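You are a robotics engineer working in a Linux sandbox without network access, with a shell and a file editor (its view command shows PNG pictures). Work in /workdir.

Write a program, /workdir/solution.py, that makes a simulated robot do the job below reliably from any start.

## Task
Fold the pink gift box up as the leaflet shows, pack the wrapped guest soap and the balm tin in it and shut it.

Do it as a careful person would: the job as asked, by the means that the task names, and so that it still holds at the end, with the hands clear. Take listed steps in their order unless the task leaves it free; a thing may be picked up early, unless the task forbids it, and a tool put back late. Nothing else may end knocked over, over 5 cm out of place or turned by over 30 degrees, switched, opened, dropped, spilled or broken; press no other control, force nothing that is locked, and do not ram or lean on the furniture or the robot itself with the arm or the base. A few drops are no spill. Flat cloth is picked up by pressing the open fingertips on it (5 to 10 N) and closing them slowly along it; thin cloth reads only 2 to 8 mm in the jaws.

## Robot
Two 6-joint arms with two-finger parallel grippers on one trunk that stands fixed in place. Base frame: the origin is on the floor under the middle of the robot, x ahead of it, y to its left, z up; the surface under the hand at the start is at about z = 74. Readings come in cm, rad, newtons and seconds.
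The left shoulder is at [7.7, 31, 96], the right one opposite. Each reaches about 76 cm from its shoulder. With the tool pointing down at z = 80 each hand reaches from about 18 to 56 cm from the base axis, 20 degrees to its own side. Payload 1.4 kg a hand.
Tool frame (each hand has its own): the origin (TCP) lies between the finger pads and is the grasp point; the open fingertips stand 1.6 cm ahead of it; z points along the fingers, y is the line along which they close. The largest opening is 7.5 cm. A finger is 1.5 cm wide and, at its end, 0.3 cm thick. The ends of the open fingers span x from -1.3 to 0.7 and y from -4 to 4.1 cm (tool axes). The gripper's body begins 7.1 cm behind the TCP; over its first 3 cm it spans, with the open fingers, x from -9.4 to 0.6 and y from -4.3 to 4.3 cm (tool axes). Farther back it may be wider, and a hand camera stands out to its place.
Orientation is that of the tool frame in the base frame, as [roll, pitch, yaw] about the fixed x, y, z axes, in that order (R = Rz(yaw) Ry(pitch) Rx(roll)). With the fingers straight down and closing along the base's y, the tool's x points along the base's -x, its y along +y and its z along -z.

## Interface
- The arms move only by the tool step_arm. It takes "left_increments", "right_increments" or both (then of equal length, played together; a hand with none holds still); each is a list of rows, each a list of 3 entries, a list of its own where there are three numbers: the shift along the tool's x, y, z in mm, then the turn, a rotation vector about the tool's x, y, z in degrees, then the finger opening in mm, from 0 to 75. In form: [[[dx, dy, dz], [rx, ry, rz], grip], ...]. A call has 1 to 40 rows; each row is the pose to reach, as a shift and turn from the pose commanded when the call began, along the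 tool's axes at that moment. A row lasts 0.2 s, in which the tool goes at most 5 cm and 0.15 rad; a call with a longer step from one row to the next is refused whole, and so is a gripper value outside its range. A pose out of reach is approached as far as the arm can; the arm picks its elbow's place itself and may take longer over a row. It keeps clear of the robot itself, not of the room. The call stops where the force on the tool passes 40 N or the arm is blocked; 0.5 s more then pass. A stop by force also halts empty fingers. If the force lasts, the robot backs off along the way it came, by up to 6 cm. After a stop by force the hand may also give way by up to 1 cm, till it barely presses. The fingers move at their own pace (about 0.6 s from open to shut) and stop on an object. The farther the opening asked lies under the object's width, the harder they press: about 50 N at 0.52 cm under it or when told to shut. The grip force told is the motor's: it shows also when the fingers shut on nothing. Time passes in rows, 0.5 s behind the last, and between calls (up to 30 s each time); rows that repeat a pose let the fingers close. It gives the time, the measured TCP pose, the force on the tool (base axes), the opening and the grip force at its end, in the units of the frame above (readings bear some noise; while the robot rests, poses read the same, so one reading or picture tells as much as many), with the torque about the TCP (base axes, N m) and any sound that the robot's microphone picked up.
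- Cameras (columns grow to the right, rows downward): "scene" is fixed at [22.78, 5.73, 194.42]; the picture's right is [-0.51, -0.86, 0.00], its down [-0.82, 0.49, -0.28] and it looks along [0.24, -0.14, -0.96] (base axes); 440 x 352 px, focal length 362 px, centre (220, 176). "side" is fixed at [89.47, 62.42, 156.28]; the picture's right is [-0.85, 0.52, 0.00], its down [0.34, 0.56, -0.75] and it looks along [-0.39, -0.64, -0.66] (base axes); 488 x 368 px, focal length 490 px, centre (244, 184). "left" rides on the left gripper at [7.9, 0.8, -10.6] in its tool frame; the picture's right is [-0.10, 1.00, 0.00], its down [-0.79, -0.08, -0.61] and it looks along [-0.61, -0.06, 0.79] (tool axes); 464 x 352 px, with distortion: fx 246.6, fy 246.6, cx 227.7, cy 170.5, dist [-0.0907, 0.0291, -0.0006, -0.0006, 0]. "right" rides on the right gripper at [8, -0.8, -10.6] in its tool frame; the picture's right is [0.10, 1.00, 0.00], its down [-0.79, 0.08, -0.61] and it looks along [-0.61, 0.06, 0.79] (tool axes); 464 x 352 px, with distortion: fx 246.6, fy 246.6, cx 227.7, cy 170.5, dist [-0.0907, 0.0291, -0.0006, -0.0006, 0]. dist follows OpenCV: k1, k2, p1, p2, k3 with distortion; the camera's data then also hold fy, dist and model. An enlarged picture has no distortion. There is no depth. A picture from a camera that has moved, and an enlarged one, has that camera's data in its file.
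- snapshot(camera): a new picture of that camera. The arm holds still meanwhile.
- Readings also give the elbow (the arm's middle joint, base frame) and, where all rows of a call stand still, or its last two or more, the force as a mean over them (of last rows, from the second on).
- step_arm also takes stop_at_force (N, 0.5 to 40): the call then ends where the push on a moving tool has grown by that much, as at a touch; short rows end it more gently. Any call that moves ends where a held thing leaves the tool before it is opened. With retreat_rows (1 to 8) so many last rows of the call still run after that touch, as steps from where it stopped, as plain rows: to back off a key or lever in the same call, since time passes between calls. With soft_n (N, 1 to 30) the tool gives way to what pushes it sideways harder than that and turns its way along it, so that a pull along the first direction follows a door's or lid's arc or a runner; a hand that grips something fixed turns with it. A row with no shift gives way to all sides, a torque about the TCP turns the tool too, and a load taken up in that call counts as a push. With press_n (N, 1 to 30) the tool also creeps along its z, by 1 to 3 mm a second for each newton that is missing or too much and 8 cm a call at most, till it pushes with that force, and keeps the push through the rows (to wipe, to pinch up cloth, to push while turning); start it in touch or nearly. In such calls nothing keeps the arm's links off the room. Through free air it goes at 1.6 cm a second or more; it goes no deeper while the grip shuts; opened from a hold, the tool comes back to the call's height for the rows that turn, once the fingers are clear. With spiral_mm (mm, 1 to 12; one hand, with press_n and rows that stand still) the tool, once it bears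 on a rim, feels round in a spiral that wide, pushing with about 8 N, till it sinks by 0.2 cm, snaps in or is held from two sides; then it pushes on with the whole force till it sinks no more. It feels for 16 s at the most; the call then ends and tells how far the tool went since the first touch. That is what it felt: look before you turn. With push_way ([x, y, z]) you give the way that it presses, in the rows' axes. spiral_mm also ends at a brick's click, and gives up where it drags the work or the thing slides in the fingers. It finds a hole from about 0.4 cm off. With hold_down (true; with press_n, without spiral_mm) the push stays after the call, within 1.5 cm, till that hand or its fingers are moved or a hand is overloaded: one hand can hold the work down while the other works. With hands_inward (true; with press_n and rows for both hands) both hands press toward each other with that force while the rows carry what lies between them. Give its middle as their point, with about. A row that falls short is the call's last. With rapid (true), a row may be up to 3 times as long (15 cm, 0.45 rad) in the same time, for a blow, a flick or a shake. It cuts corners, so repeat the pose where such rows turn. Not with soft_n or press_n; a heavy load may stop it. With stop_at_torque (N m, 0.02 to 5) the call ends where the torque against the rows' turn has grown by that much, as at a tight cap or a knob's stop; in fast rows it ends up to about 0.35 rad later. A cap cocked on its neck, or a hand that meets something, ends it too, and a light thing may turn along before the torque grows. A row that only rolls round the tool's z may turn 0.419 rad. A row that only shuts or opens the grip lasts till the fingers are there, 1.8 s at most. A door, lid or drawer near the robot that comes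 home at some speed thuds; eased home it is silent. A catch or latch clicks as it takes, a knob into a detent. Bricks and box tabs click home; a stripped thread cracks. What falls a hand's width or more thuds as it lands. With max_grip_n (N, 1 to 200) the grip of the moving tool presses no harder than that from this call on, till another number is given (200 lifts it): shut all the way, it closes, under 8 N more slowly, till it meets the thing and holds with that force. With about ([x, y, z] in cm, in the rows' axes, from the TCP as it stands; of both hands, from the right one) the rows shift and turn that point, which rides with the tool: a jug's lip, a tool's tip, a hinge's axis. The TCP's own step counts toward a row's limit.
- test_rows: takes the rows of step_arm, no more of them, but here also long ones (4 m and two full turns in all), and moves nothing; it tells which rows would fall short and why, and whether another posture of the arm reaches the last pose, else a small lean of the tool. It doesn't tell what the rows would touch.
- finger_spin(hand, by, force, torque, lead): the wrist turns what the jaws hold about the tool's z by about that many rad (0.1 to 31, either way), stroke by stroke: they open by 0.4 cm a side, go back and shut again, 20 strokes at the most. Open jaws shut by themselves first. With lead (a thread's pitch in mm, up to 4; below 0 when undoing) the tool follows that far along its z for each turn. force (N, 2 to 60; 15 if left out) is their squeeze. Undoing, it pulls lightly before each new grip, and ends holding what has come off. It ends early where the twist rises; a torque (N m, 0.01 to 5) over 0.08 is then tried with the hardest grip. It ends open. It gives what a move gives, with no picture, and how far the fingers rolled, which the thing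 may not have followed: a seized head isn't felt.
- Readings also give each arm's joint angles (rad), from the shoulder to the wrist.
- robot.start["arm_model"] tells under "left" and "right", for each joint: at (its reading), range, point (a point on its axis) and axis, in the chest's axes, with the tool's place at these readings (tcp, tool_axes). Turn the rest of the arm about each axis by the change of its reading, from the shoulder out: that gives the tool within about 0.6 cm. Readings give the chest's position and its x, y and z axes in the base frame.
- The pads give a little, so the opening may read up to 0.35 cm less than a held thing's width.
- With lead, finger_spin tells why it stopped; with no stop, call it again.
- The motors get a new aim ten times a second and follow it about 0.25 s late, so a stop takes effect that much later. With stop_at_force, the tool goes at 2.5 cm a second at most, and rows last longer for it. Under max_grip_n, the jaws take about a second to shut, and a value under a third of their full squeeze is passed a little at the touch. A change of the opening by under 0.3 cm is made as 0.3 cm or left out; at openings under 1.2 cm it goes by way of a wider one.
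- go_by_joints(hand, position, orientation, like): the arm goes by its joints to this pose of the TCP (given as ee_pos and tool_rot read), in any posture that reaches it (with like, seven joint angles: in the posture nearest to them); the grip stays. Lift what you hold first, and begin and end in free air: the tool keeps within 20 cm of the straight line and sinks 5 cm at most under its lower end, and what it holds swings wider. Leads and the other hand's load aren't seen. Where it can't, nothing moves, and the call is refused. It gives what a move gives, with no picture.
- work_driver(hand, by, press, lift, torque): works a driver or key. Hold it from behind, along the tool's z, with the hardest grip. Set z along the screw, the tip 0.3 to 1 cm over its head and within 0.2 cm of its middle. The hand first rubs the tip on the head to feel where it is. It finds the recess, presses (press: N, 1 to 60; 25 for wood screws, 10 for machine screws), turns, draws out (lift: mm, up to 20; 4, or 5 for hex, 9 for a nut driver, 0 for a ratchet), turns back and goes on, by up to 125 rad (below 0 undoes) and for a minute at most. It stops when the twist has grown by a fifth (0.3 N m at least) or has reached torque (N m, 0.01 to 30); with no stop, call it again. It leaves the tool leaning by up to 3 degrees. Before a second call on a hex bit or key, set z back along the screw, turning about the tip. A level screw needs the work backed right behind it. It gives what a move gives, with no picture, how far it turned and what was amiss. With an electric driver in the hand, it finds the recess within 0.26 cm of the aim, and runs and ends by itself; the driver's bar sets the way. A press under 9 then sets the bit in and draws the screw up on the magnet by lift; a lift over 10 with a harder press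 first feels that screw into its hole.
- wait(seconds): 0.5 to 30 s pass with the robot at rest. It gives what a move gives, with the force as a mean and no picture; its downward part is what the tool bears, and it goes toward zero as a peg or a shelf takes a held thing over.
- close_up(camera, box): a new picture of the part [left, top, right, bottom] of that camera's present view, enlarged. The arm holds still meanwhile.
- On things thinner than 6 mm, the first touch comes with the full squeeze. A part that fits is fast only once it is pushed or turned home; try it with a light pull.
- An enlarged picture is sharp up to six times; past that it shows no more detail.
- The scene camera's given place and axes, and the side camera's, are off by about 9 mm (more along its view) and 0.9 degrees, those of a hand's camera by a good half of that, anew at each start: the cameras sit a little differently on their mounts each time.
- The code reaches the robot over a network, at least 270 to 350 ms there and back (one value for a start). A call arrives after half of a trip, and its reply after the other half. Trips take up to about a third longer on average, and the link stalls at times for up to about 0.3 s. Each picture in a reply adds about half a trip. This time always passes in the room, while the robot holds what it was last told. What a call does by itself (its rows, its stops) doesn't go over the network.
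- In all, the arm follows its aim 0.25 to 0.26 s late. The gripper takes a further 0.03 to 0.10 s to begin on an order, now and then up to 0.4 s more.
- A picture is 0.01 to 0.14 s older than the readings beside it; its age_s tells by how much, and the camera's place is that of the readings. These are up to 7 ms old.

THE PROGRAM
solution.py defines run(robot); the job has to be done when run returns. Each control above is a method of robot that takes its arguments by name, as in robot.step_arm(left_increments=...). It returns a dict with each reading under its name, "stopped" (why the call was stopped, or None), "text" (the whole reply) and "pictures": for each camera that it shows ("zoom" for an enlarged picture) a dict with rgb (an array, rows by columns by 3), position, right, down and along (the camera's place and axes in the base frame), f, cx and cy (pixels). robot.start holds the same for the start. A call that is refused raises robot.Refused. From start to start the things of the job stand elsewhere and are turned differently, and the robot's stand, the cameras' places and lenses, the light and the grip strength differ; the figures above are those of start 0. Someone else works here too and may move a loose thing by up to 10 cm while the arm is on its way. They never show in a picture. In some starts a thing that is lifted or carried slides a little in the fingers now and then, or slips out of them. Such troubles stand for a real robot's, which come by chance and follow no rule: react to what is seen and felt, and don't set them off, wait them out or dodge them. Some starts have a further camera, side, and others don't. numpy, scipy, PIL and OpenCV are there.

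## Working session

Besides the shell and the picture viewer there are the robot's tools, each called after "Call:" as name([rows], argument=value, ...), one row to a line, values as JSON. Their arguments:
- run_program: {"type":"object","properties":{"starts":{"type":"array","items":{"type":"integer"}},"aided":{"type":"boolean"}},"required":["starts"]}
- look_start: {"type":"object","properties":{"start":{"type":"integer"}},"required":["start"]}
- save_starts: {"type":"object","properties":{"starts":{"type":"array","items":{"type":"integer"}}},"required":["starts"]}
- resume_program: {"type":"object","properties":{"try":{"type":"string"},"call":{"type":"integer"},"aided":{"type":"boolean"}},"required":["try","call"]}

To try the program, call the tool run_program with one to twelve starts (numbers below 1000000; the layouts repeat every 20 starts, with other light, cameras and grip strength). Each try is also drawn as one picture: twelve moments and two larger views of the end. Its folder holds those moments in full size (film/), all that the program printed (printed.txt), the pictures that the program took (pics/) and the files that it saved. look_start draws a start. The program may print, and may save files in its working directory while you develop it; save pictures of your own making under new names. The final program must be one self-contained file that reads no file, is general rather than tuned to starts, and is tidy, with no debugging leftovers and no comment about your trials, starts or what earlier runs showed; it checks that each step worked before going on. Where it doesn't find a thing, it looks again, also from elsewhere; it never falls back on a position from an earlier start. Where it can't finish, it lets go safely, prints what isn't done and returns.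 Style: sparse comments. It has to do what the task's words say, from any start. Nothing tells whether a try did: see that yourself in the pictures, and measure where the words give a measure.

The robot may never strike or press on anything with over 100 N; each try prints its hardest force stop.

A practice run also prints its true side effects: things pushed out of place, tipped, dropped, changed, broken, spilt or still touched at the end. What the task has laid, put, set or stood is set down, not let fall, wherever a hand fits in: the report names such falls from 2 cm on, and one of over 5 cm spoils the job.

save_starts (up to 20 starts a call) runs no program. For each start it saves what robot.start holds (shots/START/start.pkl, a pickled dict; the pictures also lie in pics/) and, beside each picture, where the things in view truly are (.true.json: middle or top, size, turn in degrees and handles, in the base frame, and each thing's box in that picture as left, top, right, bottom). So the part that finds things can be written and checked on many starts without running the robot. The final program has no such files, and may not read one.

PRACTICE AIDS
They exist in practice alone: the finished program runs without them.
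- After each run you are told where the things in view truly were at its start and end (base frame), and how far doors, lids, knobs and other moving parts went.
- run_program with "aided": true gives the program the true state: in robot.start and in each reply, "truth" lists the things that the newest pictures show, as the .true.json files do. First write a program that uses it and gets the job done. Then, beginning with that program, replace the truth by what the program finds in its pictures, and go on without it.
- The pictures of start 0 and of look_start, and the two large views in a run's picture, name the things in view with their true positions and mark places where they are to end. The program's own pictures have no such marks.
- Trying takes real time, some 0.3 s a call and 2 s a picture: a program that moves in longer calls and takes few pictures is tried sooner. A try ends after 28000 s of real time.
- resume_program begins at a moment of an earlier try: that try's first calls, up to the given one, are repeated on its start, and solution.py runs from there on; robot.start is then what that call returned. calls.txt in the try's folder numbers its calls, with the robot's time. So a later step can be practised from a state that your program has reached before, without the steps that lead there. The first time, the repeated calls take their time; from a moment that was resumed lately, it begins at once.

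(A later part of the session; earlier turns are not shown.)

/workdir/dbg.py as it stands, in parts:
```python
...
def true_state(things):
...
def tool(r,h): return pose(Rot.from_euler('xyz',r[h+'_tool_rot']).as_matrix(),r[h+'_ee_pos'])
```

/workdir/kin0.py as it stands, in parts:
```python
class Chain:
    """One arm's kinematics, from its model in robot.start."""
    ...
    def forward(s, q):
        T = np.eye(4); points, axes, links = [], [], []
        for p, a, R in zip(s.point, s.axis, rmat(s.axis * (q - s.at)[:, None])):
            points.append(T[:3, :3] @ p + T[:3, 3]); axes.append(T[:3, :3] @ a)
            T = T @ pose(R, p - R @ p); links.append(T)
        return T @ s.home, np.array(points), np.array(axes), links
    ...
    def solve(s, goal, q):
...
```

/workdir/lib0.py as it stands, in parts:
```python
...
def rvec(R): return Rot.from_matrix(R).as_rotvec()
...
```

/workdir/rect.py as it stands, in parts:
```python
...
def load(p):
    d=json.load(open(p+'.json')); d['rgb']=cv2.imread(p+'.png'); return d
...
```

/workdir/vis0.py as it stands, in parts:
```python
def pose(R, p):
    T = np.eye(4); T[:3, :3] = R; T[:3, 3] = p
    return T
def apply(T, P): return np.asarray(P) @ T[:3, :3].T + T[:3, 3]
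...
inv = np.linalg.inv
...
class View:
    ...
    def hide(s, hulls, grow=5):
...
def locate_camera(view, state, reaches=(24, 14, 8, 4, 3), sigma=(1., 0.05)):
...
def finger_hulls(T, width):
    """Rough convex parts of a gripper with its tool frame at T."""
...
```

View /workdir/v/a.png

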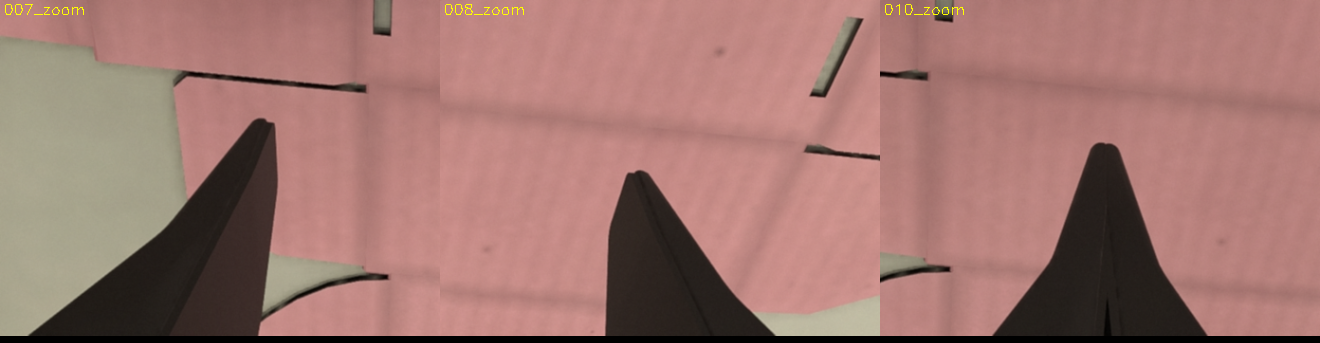

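```bash
cd /workdir
cat >> vis0.py <<'E'

def fingertip_ray(pic):
    """Direction, in the camera's axes, of the end of the one dark finger in an enlarged picture."""
    f = pic['f']; red = cv2.GaussianBlur(pic['rgb'].max(2), (0, 0), 1.0)
    top = np.median(red[:red.shape[0] // 4]); dark = np.percentile(red[-red.shape[0] // 4:], 5)
    n, labels, stats, _ = cv2.connectedComponentsWithStats(cv2.morphologyEx((red < 0.6 * dark + 0.4 * top).astype(np.uint8), cv2.MORPH_OPEN, np.ones((5, 5))))
    if n < 2: return None
    rows, cols = np.nonzero(labels == 1 + np.argmax(stats[1:, 4]))
    end = rows < rows.min() + 0.01 * f
    return np.array([(cols[end].mean() + 0.5 - pic['cx']) / f, (rows[end].mean() - 0.006 * f + 0.5 - pic['cy']) / f, 1])
E
cat > t2.py <<'E'
for f in ('lib0','box0','vis0','kin0','dbg'): exec(open(f+'.py').read())
data={}
for s in (1,4,11,14,19,22):
    log=pickle.load(open(glob.glob(f'runs/008_start{s}/**/log.pkl',recursive=True)[0],'rb'))
    start=log[0][1]
    for h in ('right','left'):
        ch=Chain(start,h); Z=[r for w,r,c in log if w=='zoom '+h]
        rays=[fingertip_ray(r['pictures']['zoom']) for r in Z]
        v=View(Z[0]['pictures']['zoom']); M=inv(tool(Z[0]['state'],h))@v.T
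        W=Z[0]['state'][h+'_width']
        def err(x):
            Mx=inv(pose(M[:3,:3],M[:3,3]+x[:3]))
            P=apply(Mx,[[.6,-W/2-.13,1.6],[.6,W/2+.13,1.6],[.6,0,1.6]])
            return ((P/P[:,2:]-np.array(rays))[:,:2]*246).ravel()
        from scipy.optimize import least_squares
        o=least_squares(err,np.zeros(3)); print(s,h,W,'mount',o.x,'res',o.fun)
        rows=[]; prevq=None; sign=np.zeros(6)
        for w,r,cmd in log:
            if w=='move':
                q=np.array(r[h+'_joint angles'])[ch.live]
                if prevq is not None: sign=np.where(abs(q-prevq)>.01,np.sign(q-prevq),sign)
                prevq=q
            if w=='snap' and h in r['pictures']:
                S=r['state']; st=true_state(r['truth']); v=View(r['pictures'][h]); T0=v.T.copy(); Tt=tool(S,h); W=S[h+'_width']
                v.hide(finger_hulls(Tt,W)); rim=locate_camera(v,st)
                if rim is None: continue
                good=(rim['weight']>.3)&(abs(rim['err'])<2)
                q=np.array(S[h+'_joint angles'])[ch.live]
                rows.append(dict(q=q,Tt=Tt,T0=T0,T=v.T,cov=rim['cov'],n=good.sum(),N=len(good),F=np.array(S[h+'_wrist_force']),cmd=cmd[h],sign=sign.copy(),W=W,fk=ch.forward(q)[0]))
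        data[s,h]=dict(rows=rows,mount=o.x,chain=(start['arm_model'],start['chest axes'],start['chest position']))
pickle.dump(data,open('cal.pkl','wb'))
for key in ((1,'left'),(11,'right')):
    d=data[key]
    for r in d['rows']:
        M=inv(r['Tt'])@r['T0']; M[:3,3]+=d['mount']; Tt=r['T']@inv(M)
        print(r['n'],r['N'],'dp',Tt[:3,3]-r['Tt'][:3,3],'dr',np.degrees(rvec(Tt[:3,:3]@r['Tt'][:3,:3].T)),'fk',r['fk'][:3,3]-r['Tt'][:3,3],'tipz %.2f'%apply(Tt,[0,0,1.6])[2],'Fz',r['F'][2])
E
python3 t2.py
```

```text
1 right 7.49 mount [0.26 0.41 0.29] res [-0.03  0.22  0.01 -0.34  0.02  0.11]
1 left 7.49 mount [ 0.92 -0.41 -0.66] res [ 0.02  0.3  -0.03 -0.39  0.01  0.1 ]
4 right 7.5 mount [ 0.18 -0.07  0.03] res [-0.03  0.51  0.07 -0.66 -0.04  0.13]
4 left 7.5 mount [-0.36  0.35  0.67] res [ 0.95  0.18  0.85 -0.29 -1.8   0.12]
11 right 7.5 mount [-1.07  0.23  1.62] res [ 0.09 -0.54  0.01  0.42 -0.1   0.14]
11 left 7.5 mount [-0.09 -0.25  0.23] res [-0.03  0.11 -0.05 -0.17  0.08  0.07]
14 right 7.49 mount [-0.58  0.06  1.54] res [ 0.01  0.03  0.02 -0.09 -0.03  0.06]
14 left 7.49 mount [-0.97 -0.36  1.12] res [-0.06 -0.5   0.02  0.4   0.04  0.08]
19 right 7.49 mount [ 0.14  0.29 -0.06] res [-0.   -0.26 -0.04  0.15  0.04  0.12]
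19 left 7.49 mount [-0.74  0.33  0.65] res [-0.07 -0.59  0.03  0.55  0.04  0.02]
22 right 7.52 mount [ 0.29 -0.67 -0.65] res [-0.04  0.31  0.02 -0.48  0.02  0.16]
22 left 7.52 mount [ 0.32 -0.38  0.04] res [ 0.02  0.19 -0.03 -0.33  0.01  0.15]
229 237 dp [ 0.05  0.3  -0.06] dr [-1.16  0.11 -0.16] fk [-0.01 -0.07  0.01] tipz 86.17 Fz -0.5
250 278 dp [0.02 0.02 0.02] dr [-1.17  0.47 -0.09] fk [-0.01 -0.05  0.05] tipz 83.74 Fz 0.1
263 333 dp [ 0.02 -0.02  0.16] dr [-1.03  0.18 -0.39] fk [-0.02  0.04 -0.01] tipz 81.92 Fz -0.7
221 267 dp [0.12 0.39 0.21] dr [-0.7   0.06 -0.45] fk [-0.02 -0.06  0.04] tipz 80.45 Fz 0.8
235 281 dp [0.01 0.21 0.09] dr [-0.92  0.08 -0.57] fk [ 0.    0.01 -0.02] tipz 82.50 Fz -0.4
229 258 dp [0.08 0.17 0.01] dr [-1.11  0.29  0.26] fk [ 0.05  0.02 -0.04] tipz 80.37 Fz -0.2
209 212 dp [ 0.09  0.   -0.14] dr [-0.82  0.89 -0.18] fk [ 0.    0.04 -0.05] tipz 85.41 Fz -0.3
222 257 dp [-0.12  0.19  0.13] dr [-1.13 -0.23 -0.37] fk [ 0.02 -0.03  0.04] tipz 83.77 Fz -0.3
178 207 dp [-0.03  0.5   0.05] dr [-1.04 -0.48 -0.31] fk [-0.04 -0.04  0.03] tipz 82.34 Fz 2.6
224 227 dp [-0.26  0.43 -0.02] dr [-0.54  0.01 -0.72] fk [ 0.02  0.01 -0.03] tipz 84.44 Fz 0.7
183 186 dp [ 0.11  0.47 -0.12] dr [-0.8   0.57 -0.62] fk [-0.04 -0.02 -0.01] tipz 84.22 Fz -0.1
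178 201 dp [0.21 0.08 0.07] dr [-1.09  0.24 -0.04] fk [0.02 0.   0.02] tipz 84.25 Fz -0.6
266 304 dp [0.02 0.37 0.05] dr [-0.56  0.56 -0.73] fk [-0.02 -0.   -0.02] tipz 83.69 Fz 0.5
229 237 dp [-0.05  0.22 -0.06] dr [-1.1   0.11 -0.28] fk [ 0.02  0.02 -0.03] tipz 86.05 Fz 0.1
167 169 dp [-0.08  0.26  0.02] dr [-0.91 -0.02 -0.14] fk [-0.03  0.02 -0.03] tipz 76.42 Fz 0.8
149 153 dp [-0.06  0.26  0.11] dr [-0.91 -0.11 -0.13] fk [-0.07 -0.   -0.03] tipz 74.50 Fz 4.0
148 151 dp [-0.    0.3   0.12] dr [-0.97 -0.13 -0.1 ] fk [-0.02 -0.01  0.02] tipz 74.46 Fz 6.6
148 178 dp [0.13 0.33 0.08] dr [-0.74  0.3  -0.76] fk [ 0.03 -0.   -0.04] tipz 76.27 Fz 1.1
96 137 dp [0.1  0.13 0.13] dr [-0.68  0.15 -0.42] fk [-0.04 -0.02 -0.02] tipz 74.82 Fz 4.4
92 133 dp [0.13 0.13 0.18] dr [-0.77  0.09 -0.41] fk [-0.01 -0.02 -0.01] tipz 74.85 Fz 6.8
220 225 dp [ 0.19 -0.19  0.15] dr [-1.42  0.43  2.78] fk [ 0.    0.01 -0.  ] tipz 86.31 Fz -0.7
143 177 dp [0.34 0.06 0.44] dr [-1.73  1.02  2.83] fk [0.02 0.   0.01] tipz 84.33 Fz -0.6
249 297 dp [0.34 0.28 0.08] dr [-1.69  0.32  3.  ] fk [-0.03 -0.03  0.03] tipz 81.99 Fz 0.2
188 220 dp [ 0.37 -0.09 -0.08] dr [-1.86 -0.46  2.39] fk [-0.06 -0.03 -0.01] tipz 79.84 Fz -1.5
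246 272 dp [ 0.33  0.24 -0.1 ] dr [-1.88 -0.42  2.82] fk [-0.01 -0.03  0.01] tipz 81.90 Fz -0.6
117 131 dp [ 0.36 -0.18  0.23] dr [-1.15  0.22  2.6 ] fk [-0.01  0.01 -0.02] tipz 80.39 Fz -0.2
188 203 dp [0.45 0.26 0.23] dr [-2.17  0.43  2.92] fk [-0.   -0.06  0.02] tipz 86.11 Fz -0.7
269 301 dp [ 0.13  0.04 -0.26] dr [-1.04 -0.28  2.92] fk [ 0.02 -0.01 -0.02] tipz 83.59 Fz -0.3
186 210 dp [ 0.06 -0.16 -0.28] dr [-1.31 -0.99  2.12] fk [-0.03 -0.01 -0.04] tipz 81.87 Fz 1.0
180 183 dp [ 0.07 -0.42 -0.3 ] dr [-2.31 -0.36  1.94] fk [-0.01 -0.02  0.01] tipz 83.57 Fz -1.2
186 192 dp [ 0.39 -0.39  0.  ] dr [-2.24  0.31  2.46] fk [ 0.03 -0.02 -0.03] tipz 84.08 Fz -0.2
169 204 dp [ 0.6   0.06 -0.01] dr [-0.85 -0.46  3.27] fk [-0.   -0.02  0.02] tipz 84.06 Fz -0.3
244 262 dp [ 0.28 -0.12  0.06] dr [-2.67  0.19  1.94] fk [ 0.01 -0.02  0.02] tipz 83.99 Fz -0.4
220 226 dp [ 0.19 -0.09  0.16] dr [-1.47  0.43  2.92] fk [-0.04  0.01  0.03] tipz 86.16 Fz -0.7
104 107 dp [ 0.08 -0.17  0.13] dr [-1.17  0.49  3.07] fk [-0.06 -0.04 -0.03] tipz 76.53 Fz 0.6
79 87 dp [-0.01 -0.19  0.34] dr [-1.33  0.9   3.09] fk [-0.04 -0.03 -0.02] tipz 74.57 Fz 4.4
83 88 dp [ 0.03 -0.18  0.32] dr [-1.25  0.66  3.15] fk [-0.05  0.01 -0.04] tipz 74.49 Fz 8.4
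157 180 dp [ 0.45 -0.07 -0.06] dr [-2.15 -0.57  2.8 ] fk [-0.05 -0.04 -0.02] tipz 76.24 Fz 0.9
144 166 dp [ 0.48 -0.14  0.03] dr [-2.13 -0.6   2.68] fk [-0.02  0.03  0.03] tipz 74.65 Fz 7.5
146 167 dp [ 0.49 -0.17  0.07] dr [-2.05 -0.61  2.56] fk [ 0.01 -0.02 -0.  ] tipz 74.64 Fz 13.1
```

```bash
cd /workdir; cat > t3.py <<'E'
for f in ('lib0','box0','vis0','kin0','dbg'): exec(open(f+'.py').read())
data=pickle.load(open('cal.pkl','rb'))
def grav(ch,q):
    T,p,a,L=ch.forward(q)
    masses=[(1.3,(p[1]+p[2])/2,1),(1.0,(p[2]+p[3])/2,2),(0.45,p[4],3),(0.4,p[5],4),(0.7,apply(T,[-4.35,0,-9]),5)]
    return np.array([sum(np.cross(c-p[j],[0,0,-9.81*m])@a[j] for m,c,k in masses if k>=j)/100 for j in range(6)])
def build(key,feats):
    d=data[key]; am,ca,cp=d['chain']; ch=Chain({'arm_model':am,'chest axes':ca,'chest position':cp},key[1])
    A=[];b=[];Wt=[];Js=[]
    for r in d['rows']:
        if r['n']<100 or r['n']<.7*r['N']: continue
        M=inv(r['Tt'])@r['T0']; Tc=r['T0']; tcp=r['Tt'][:3,3]
        # twist of camera, in camera frame
        D=inv(Tc)@r['T']; e=np.r_[D[:3,3],rvec(D[:3,:3])]
        e[:3]-=M[:3,:3].T@d['mount']
        T,p,a,L=ch.forward(r['q']); Rc=Tc[:3,:3]
        def tw(w,pt): return np.r_[Rc.T@np.cross(w,Tc[:3,3]-pt),Rc.T@w]
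        J=np.array([tw(a[j],p[j]) for j in range(6)]).T
        G=grav(ch,r['q']); cols=[];sig=[]
        if 'off' in feats: cols+=list(J.T); sig+=[.02]*6
        cols+=[np.eye(6)[3+i] for i in range(3)]; sig+=[.012]*3
        cols+=[np.eye(6)[i] for i in range(3)]; sig+=[.15]*3
        if 'base' in feats:
            cols+=[np.r_[Rc.T@np.eye(3)[i],0,0,0] for i in range(3)]+[tw(np.eye(3)[i],p[0]) for i in range(2)]; sig+=[.4]*3+[.005]*2
        if 'sag' in feats: cols+=[J[:,j]*G[j] for j in (1,2,3,4)]; sig+=[.003,.003,.01,.01]
        if 'gain' in feats: cols+=[J[:,j]*(r['q'][j]-[0,.6,1.3,.7,1.57,0][j]) for j in range(6)]; sig+=[.01]*6
        if 'sign' in feats: cols+=[J[:,j]*r['sign'][j] for j in range(6)]; sig+=[.005]*6
        if 'gsign' in feats: cols+=[J[:,j]*np.tanh(G[j]/.05) for j in (3,4)]; sig+=[.005]*2
        if 'sin' in feats: cols+=[J[:,j]*f(r['q'][j]) for j in range(6) for f in (np.sin,np.cos)]; sig+=[.01]*12
        if 'tilt' in feats:
            for j in range(6):
                cols+=[tw(L[j][:3,:3]@np.eye(3)[i],p[j]) for i in range(3)]; sig+=[.004]*3
        A.append(np.array(cols).T); b.append(e)
        C=r['cov']*.25+np.diag([.03]*3+[.001]*3)**2; Wt.append(np.linalg.cholesky(inv(C)).T)
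        tl=inv(Tc)[:3,:3]@tcp+inv(Tc)[:3,3]
        Js.append(lambda e,tl=tl,Rc=Rc: np.r_[Rc@(e[:3]+np.cross(e[3:],tl)),np.degrees(Rc@e[3:])])
    return A,b,Wt,Js,np.array(sig)
def fit(A,b,W,sig,idx):
    H=np.diag(sig**-2.);g=0
    for i in idx: a=W[i]@A[i]; H=H+a.T@a; g=g+a.T@(W[i]@b[i])
    return np.linalg.solve(H,g)
for feats in ([],['off'],['off','base'],['off','base','sag'],['off','base','sag','gain'],['off','base','sag','sign'],['off','base','sag','gsign'],['off','base','sag','sin'],['off','base','sag','tilt'],['off','base','sag','sign','tilt','gain']):
    E=[];X=[]
    for key in data:
        A,b,W,Js,sig=build(key,feats); n=len(A)
        for i in range(n):
            x=fit(A,b,W,sig,[j for j in range(n) if j!=i]); E.append(Js[i](b[i]-A[i]@x))
        X.append(fit(A,b,W,sig,range(n)))
    print(feats,np.sqrt(np.mean(np.square(E),0)),'max',abs(np.array(E)).max(0))
    if feats==['off','base','sag','sign']:
        X=np.array(X); sc=np.r_[[57.3]*9,[1]*6,[57.3]*12]; print(X.mean(0)*sc); print(X.std(0)*sc)
E
python3 t3.py
```

```text
[] [0.3  0.3  0.21 1.03 1.09 0.4 ] max [1.17 1.09 0.79 3.69 2.45 1.47]
['off'] [0.11 0.16 0.13 0.19 0.25 0.19] max [0.48 0.43 0.47 0.75 0.83 0.63]
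['off', 'base'] [0.09 0.1  0.07 0.14 0.18 0.17] max [0.29 0.36 0.24 0.79 0.57 0.58]
['off', 'base', 'sag'] [0.08 0.09 0.06 0.14 0.14 0.17] max [0.2  0.34 0.23 0.68 0.49 0.59]
['off', 'base', 'sag', 'gain'] [0.07 0.09 0.06 0.14 0.14 0.18] max [0.17 0.34 0.25 0.67 0.48 0.61]
['off', 'base', 'sag', 'sign'] [0.07 0.09 0.06 0.14 0.14 0.14] max [0.23 0.33 0.23 0.65 0.49 0.49]
[-0.15 -0.11  0.53 -0.8  -0.27  0.03  0.01 -0.05 -0.19  0.01  0.15 -0.17  0.11  0.1  -0.   -0.03 -0.72  0.05  0.06  0.3   0.66 -0.08 -0.03 -0.03 -0.02 -0.04
  0.01]
[0.29 0.54 0.38 1.55 1.02 1.48 0.19 0.26 0.3  0.08 0.09 0.19 0.69 0.18 0.11 0.19 0.23 0.03 0.04 0.12 0.32 0.01 0.01 0.02 0.02 0.03 0.02]
['off', 'base', 'sag', 'gsign'] [0.08 0.1  0.06 0.14 0.14 0.17] max [0.19 0.31 0.24 0.78 0.54 0.59]
['off', 'base', 'sag', 'sin'] [0.07 0.09 0.06 0.14 0.14 0.18] max [0.17 0.34 0.24 0.68 0.5  0.65]
['off', 'base', 'sag', 'tilt'] [0.08 0.1  0.06 0.14 0.15 0.18] max [0.21 0.48 0.24 0.69 0.52 0.64]
['off', 'base', 'sag', 'sign', 'tilt', 'gain'] [0.06 0.09 0.06 0.14 0.14 0.16] max [0.2  0.54 0.24 0.56 0.48 0.6 ]
```

```bash
cd /workdir && ls && cat lib0.py && cat box0.py
```

```text
box0.py
cal.pkl
dbg.py
ex
geo.py
kin0.py
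lib0.py
mont.py
pics
rect.py
runs
shots
solution.py
start0
t1.py
t2.py
t3.py
v
vis0.py
import pickle, time
import numpy as np, cv2
from scipy.spatial.transform import Rotation as Rot
np.set_printoptions(precision=2, suppress=True, linewidth=160)
def rx(a): return Rot.from_euler('x', a, degrees=True).as_matrix()
def ry(a): return Rot.from_euler('y', a, degrees=True).as_matrix()
def rz(a): return Rot.from_euler('z', a, degrees=True).as_matrix()
def rvec(R): return Rot.from_matrix(R).as_rotvec()
def rmat(v): return Rot.from_rotvec(v).as_matrix()
DOWN = np.diag([-1., 1, -1])
class Rig:
    def __init__(s, robot, cmd=None):
        s.robot = robot; s.r = robot.start; s.log = []
        s.cmd = {h: list(s.meas(h)) for h in ('left', 'right')}
        s.grip = {h: s.r[h + '_width'] * 10 for h in s.cmd}
        s.T = {}
        s.note(s.r, 'start')
    def note(s, r, what):
        for t in r.get('truth', []) or []: s.T[t['name'].replace('pink gift box', 'box').strip()] = t
        s.log.append((what, r, {h: (c[0].copy(), c[1].copy()) for h, c in s.cmd.items()}))
    def meas(s, h):
        return np.array(s.r[h + '_ee_pos']), Rot.from_euler('xyz', s.r[h + '_tool_rot']).as_matrix()
    def move(s, step=3.0, turn=7.0, hold=0, **kw):
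        paths = {h: kw.pop(h) for h in ('left', 'right') if h in kw}
        n = max(len(p) for p in paths.values())
        cur = {h: (s.cmd[h][0], s.cmd[h][1], s.grip[h]) for h in paths}
        rows = {h: [] for h in paths}
        for i in range(n):
            tg = {}
            for h, p in paths.items():
                w = list(p[min(i, len(p) - 1)]) + [None, None]
                tg[h] = tuple(cur[h][k] if w[k] is None else (np.array(w[k], float) if k < 2 else w[k]) for k in range(3))
            m = 1
            for h in paths:
                m = max(m, np.linalg.norm(tg[h][0] - cur[h][0]) / step, np.degrees(np.linalg.norm(rvec(cur[h][1].T @ tg[h][1]))) / turn)
            m = int(np.ceil(m - 1e-6))
            for h in paths:
                a, b = cur[h], tg[h]; w = rvec(a[1].T @ b[1])
                for k in range(1, m + 1):
                    t = k / m
                    rows[h].append((a[0] + t * (b[0] - a[0]), a[1] @ rmat(t * w), a[2] + t * (b[2] - a[2])))
                cur[h] = b
        for h in rows: rows[h] += [rows[h][-1]] * hold
        N = len(next(iter(rows.values())))
        for i in range(0, N, 40):
            args = dict(kw)
            for h in rows:
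                p0, R0 = s.cmd[h]
                args[h + '_increments'] = [[(R0.T @ (p - p0) * 10).tolist(), np.degrees(rvec(R0.T @ R)).tolist(), float(np.clip(g, 0, 75))] for p, R, g in rows[h][i:i + 40]]
            s.r = s.robot.step_arm(**args)
            for h in rows:
                p, R, g = rows[h][i:i + 40][-1]
                s.cmd[h] = [p, R]; s.grip[h] = g
            s.note(s.r, 'move')
            for l in s.r['text'].split('\n'):
                if not l.startswith(('clock', 'left_', 'right_', 'chest', 'right joints', 'left joints')): print('   >>', l[:230])
            if s.r['stopped']:
                print('STOPPED', s.r['stopped'])
                for h in rows: s.cmd[h] = list(s.meas(h))
                return False
        return True
    def show(s, tag, hs=('left', 'right')):
        for h in hs:
            p, R = s.meas(h)
            print(tag, h[0], 'p', p, 'err', p - s.cmd[h][0], 'rot', np.degrees(rvec(R @ s.cmd[h][1].T)), 'F', np.array(s.r[h + '_wrist_force']), 'w', s.r[h + '_width'])
    def snap(s, cam):
        r = s.robot.snapshot(camera=cam); r['state'] = {k: v for k, v in s.r.items() if k not in ('pictures', 'truth', 'text')}; s.note(r, 'snap'); return r['pictures'][cam]
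    def zoom(s, cam, box):
        r = s.robot.close_up(camera=cam, box=[float(b) for b in box]); r['state'] = {k: v for k, v in s.r.items() if k not in ('pictures', 'truth', 'text')}; s.note(r, 'zoom ' + cam); return r['pictures']['zoom']
    def zoom_at(s, cam, P, size):
        c = s.cams[cam]; Q = np.array(P) - c['position']; z = Q @ c['along']
        x, y = c['cx'] + c['f'] * (Q @ c['right']) / z, c['cy'] + c['f'] * (Q @ c['down']) / z
        H, W = c['rgb'].shape[:2]; a = c['f'] * size / z / 2; b = a * W / H
        x = np.clip(x, b, W - b); y = np.clip(y, a, H - a)
        return s.zoom(cam, [x - b, y - a, x + b, y + a])
    def getcams(s):
        s.cams = {c: s.robot.start['pictures'].get(c) or s.snap(c) for c in ('scene', 'side')}
    def frame(s):
        b = s.T['box']; return np.array(b['centre'][:2] + [74.0]), rz(b['yaw'] + 90)
    def angles(s):
        return {''.join(w[0] for w in k[4:].split()): round(t['now']) for k, t in s.T.items() if 'now' in t and abs(t['now']) > .5}
    def save(s):
        pickle.dump(s.log, open('log.pkl', 'wb'))
THICK = 0.3
def _panels():
    ear = [(5.95, 8.5), (5.95, 13.25), (6.4, 13.65), (10.7, 13.65), (12.15, 11.1), (12.25, 8.5)]
    wing = [(12.6, 7.7), (12.85, 8.8), (13.5, 10.1), (14.5, 11.4), (15.8, 12.55), (17.3, 13.55), (20.5, 13.55), (22.5, 7.7)]
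    corner = [(27.4 + 2 * np.sin(a), 5.3 + 2 * np.cos(a)) for a in np.radians([0, 30, 60, 90])]
    notch = [(-12.45 + 1.05 * np.sin(a), 1.05 * np.cos(a)) for a in np.radians([0, 45, 90, 135, 180])]
    flip = lambda pts, su, sv: [(su * u, sv * v) for u, v in pts]
    P = {'floor': (None, (0, 0), (1, 0), [(-5.65, -8.82), (5.65, -8.82), (5.65, 8.82), (-5.65, 8.82)]),
         'front': ('floor', (-5.65, 0), (0, 1), [(-5.65, -8.5), (-5.65, 8.5), (-12.45, 8.5)] + notch + [(-12.45, -8.5)]),
         'back': ('floor', (5.65, 0), (0, -1), [(5.65, -8.5), (5.65, 8.5), (12.45, 8.5), (12.45, -8.5)]),
         'lid': ('back', (12.45, 0), (0, -1), [(12.45, -7.75), (12.45, 7.75), (23.3, 7.75), (23.3, -7.75)]),
         'tuck': ('lid', (23.3, 0), (0, -1), [(23.3, -7.3), (23.3, 7.3)] + corner + flip(corner, 1, -1)[::-1])}
    for side, k in (('L', 1), ('R', -1)):
        P['fear' + side] = ('front', (0, 8.5 * k), (k, 0), flip(ear, -1, k))
        P['bear' + side] = ('back', (0, 8.5 * k), (k, 0), flip(ear, 1, k))
        P['wing' + side] = ('lid', (0, 7.7 * k), (k, 0), flip(wing, 1, k))
        P['outer' + side] = ('floor', (0, 8.82 * k), (k, 0), flip([(-5.78, 8.82), (5.78, 8.82), (5.78, 15.63), (-5.78, 15.63)], 1, k))
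        P['top' + side] = ('outer' + side, (0, 15.63 * k), (k, 0), flip([(-5.35, 15.63), (5.35, 15.63), (5.35, 16.32), (-5.35, 16.32)], 1, k))
        P['inner' + side] = ('top' + side, (0, 16.32 * k), (k, 0), flip([(-5.35, 16.32), (5.35, 16.32), (5.1, 23.0), (-5.1, 23.0)], 1, k))
    return P
PANELS = _panels()
```

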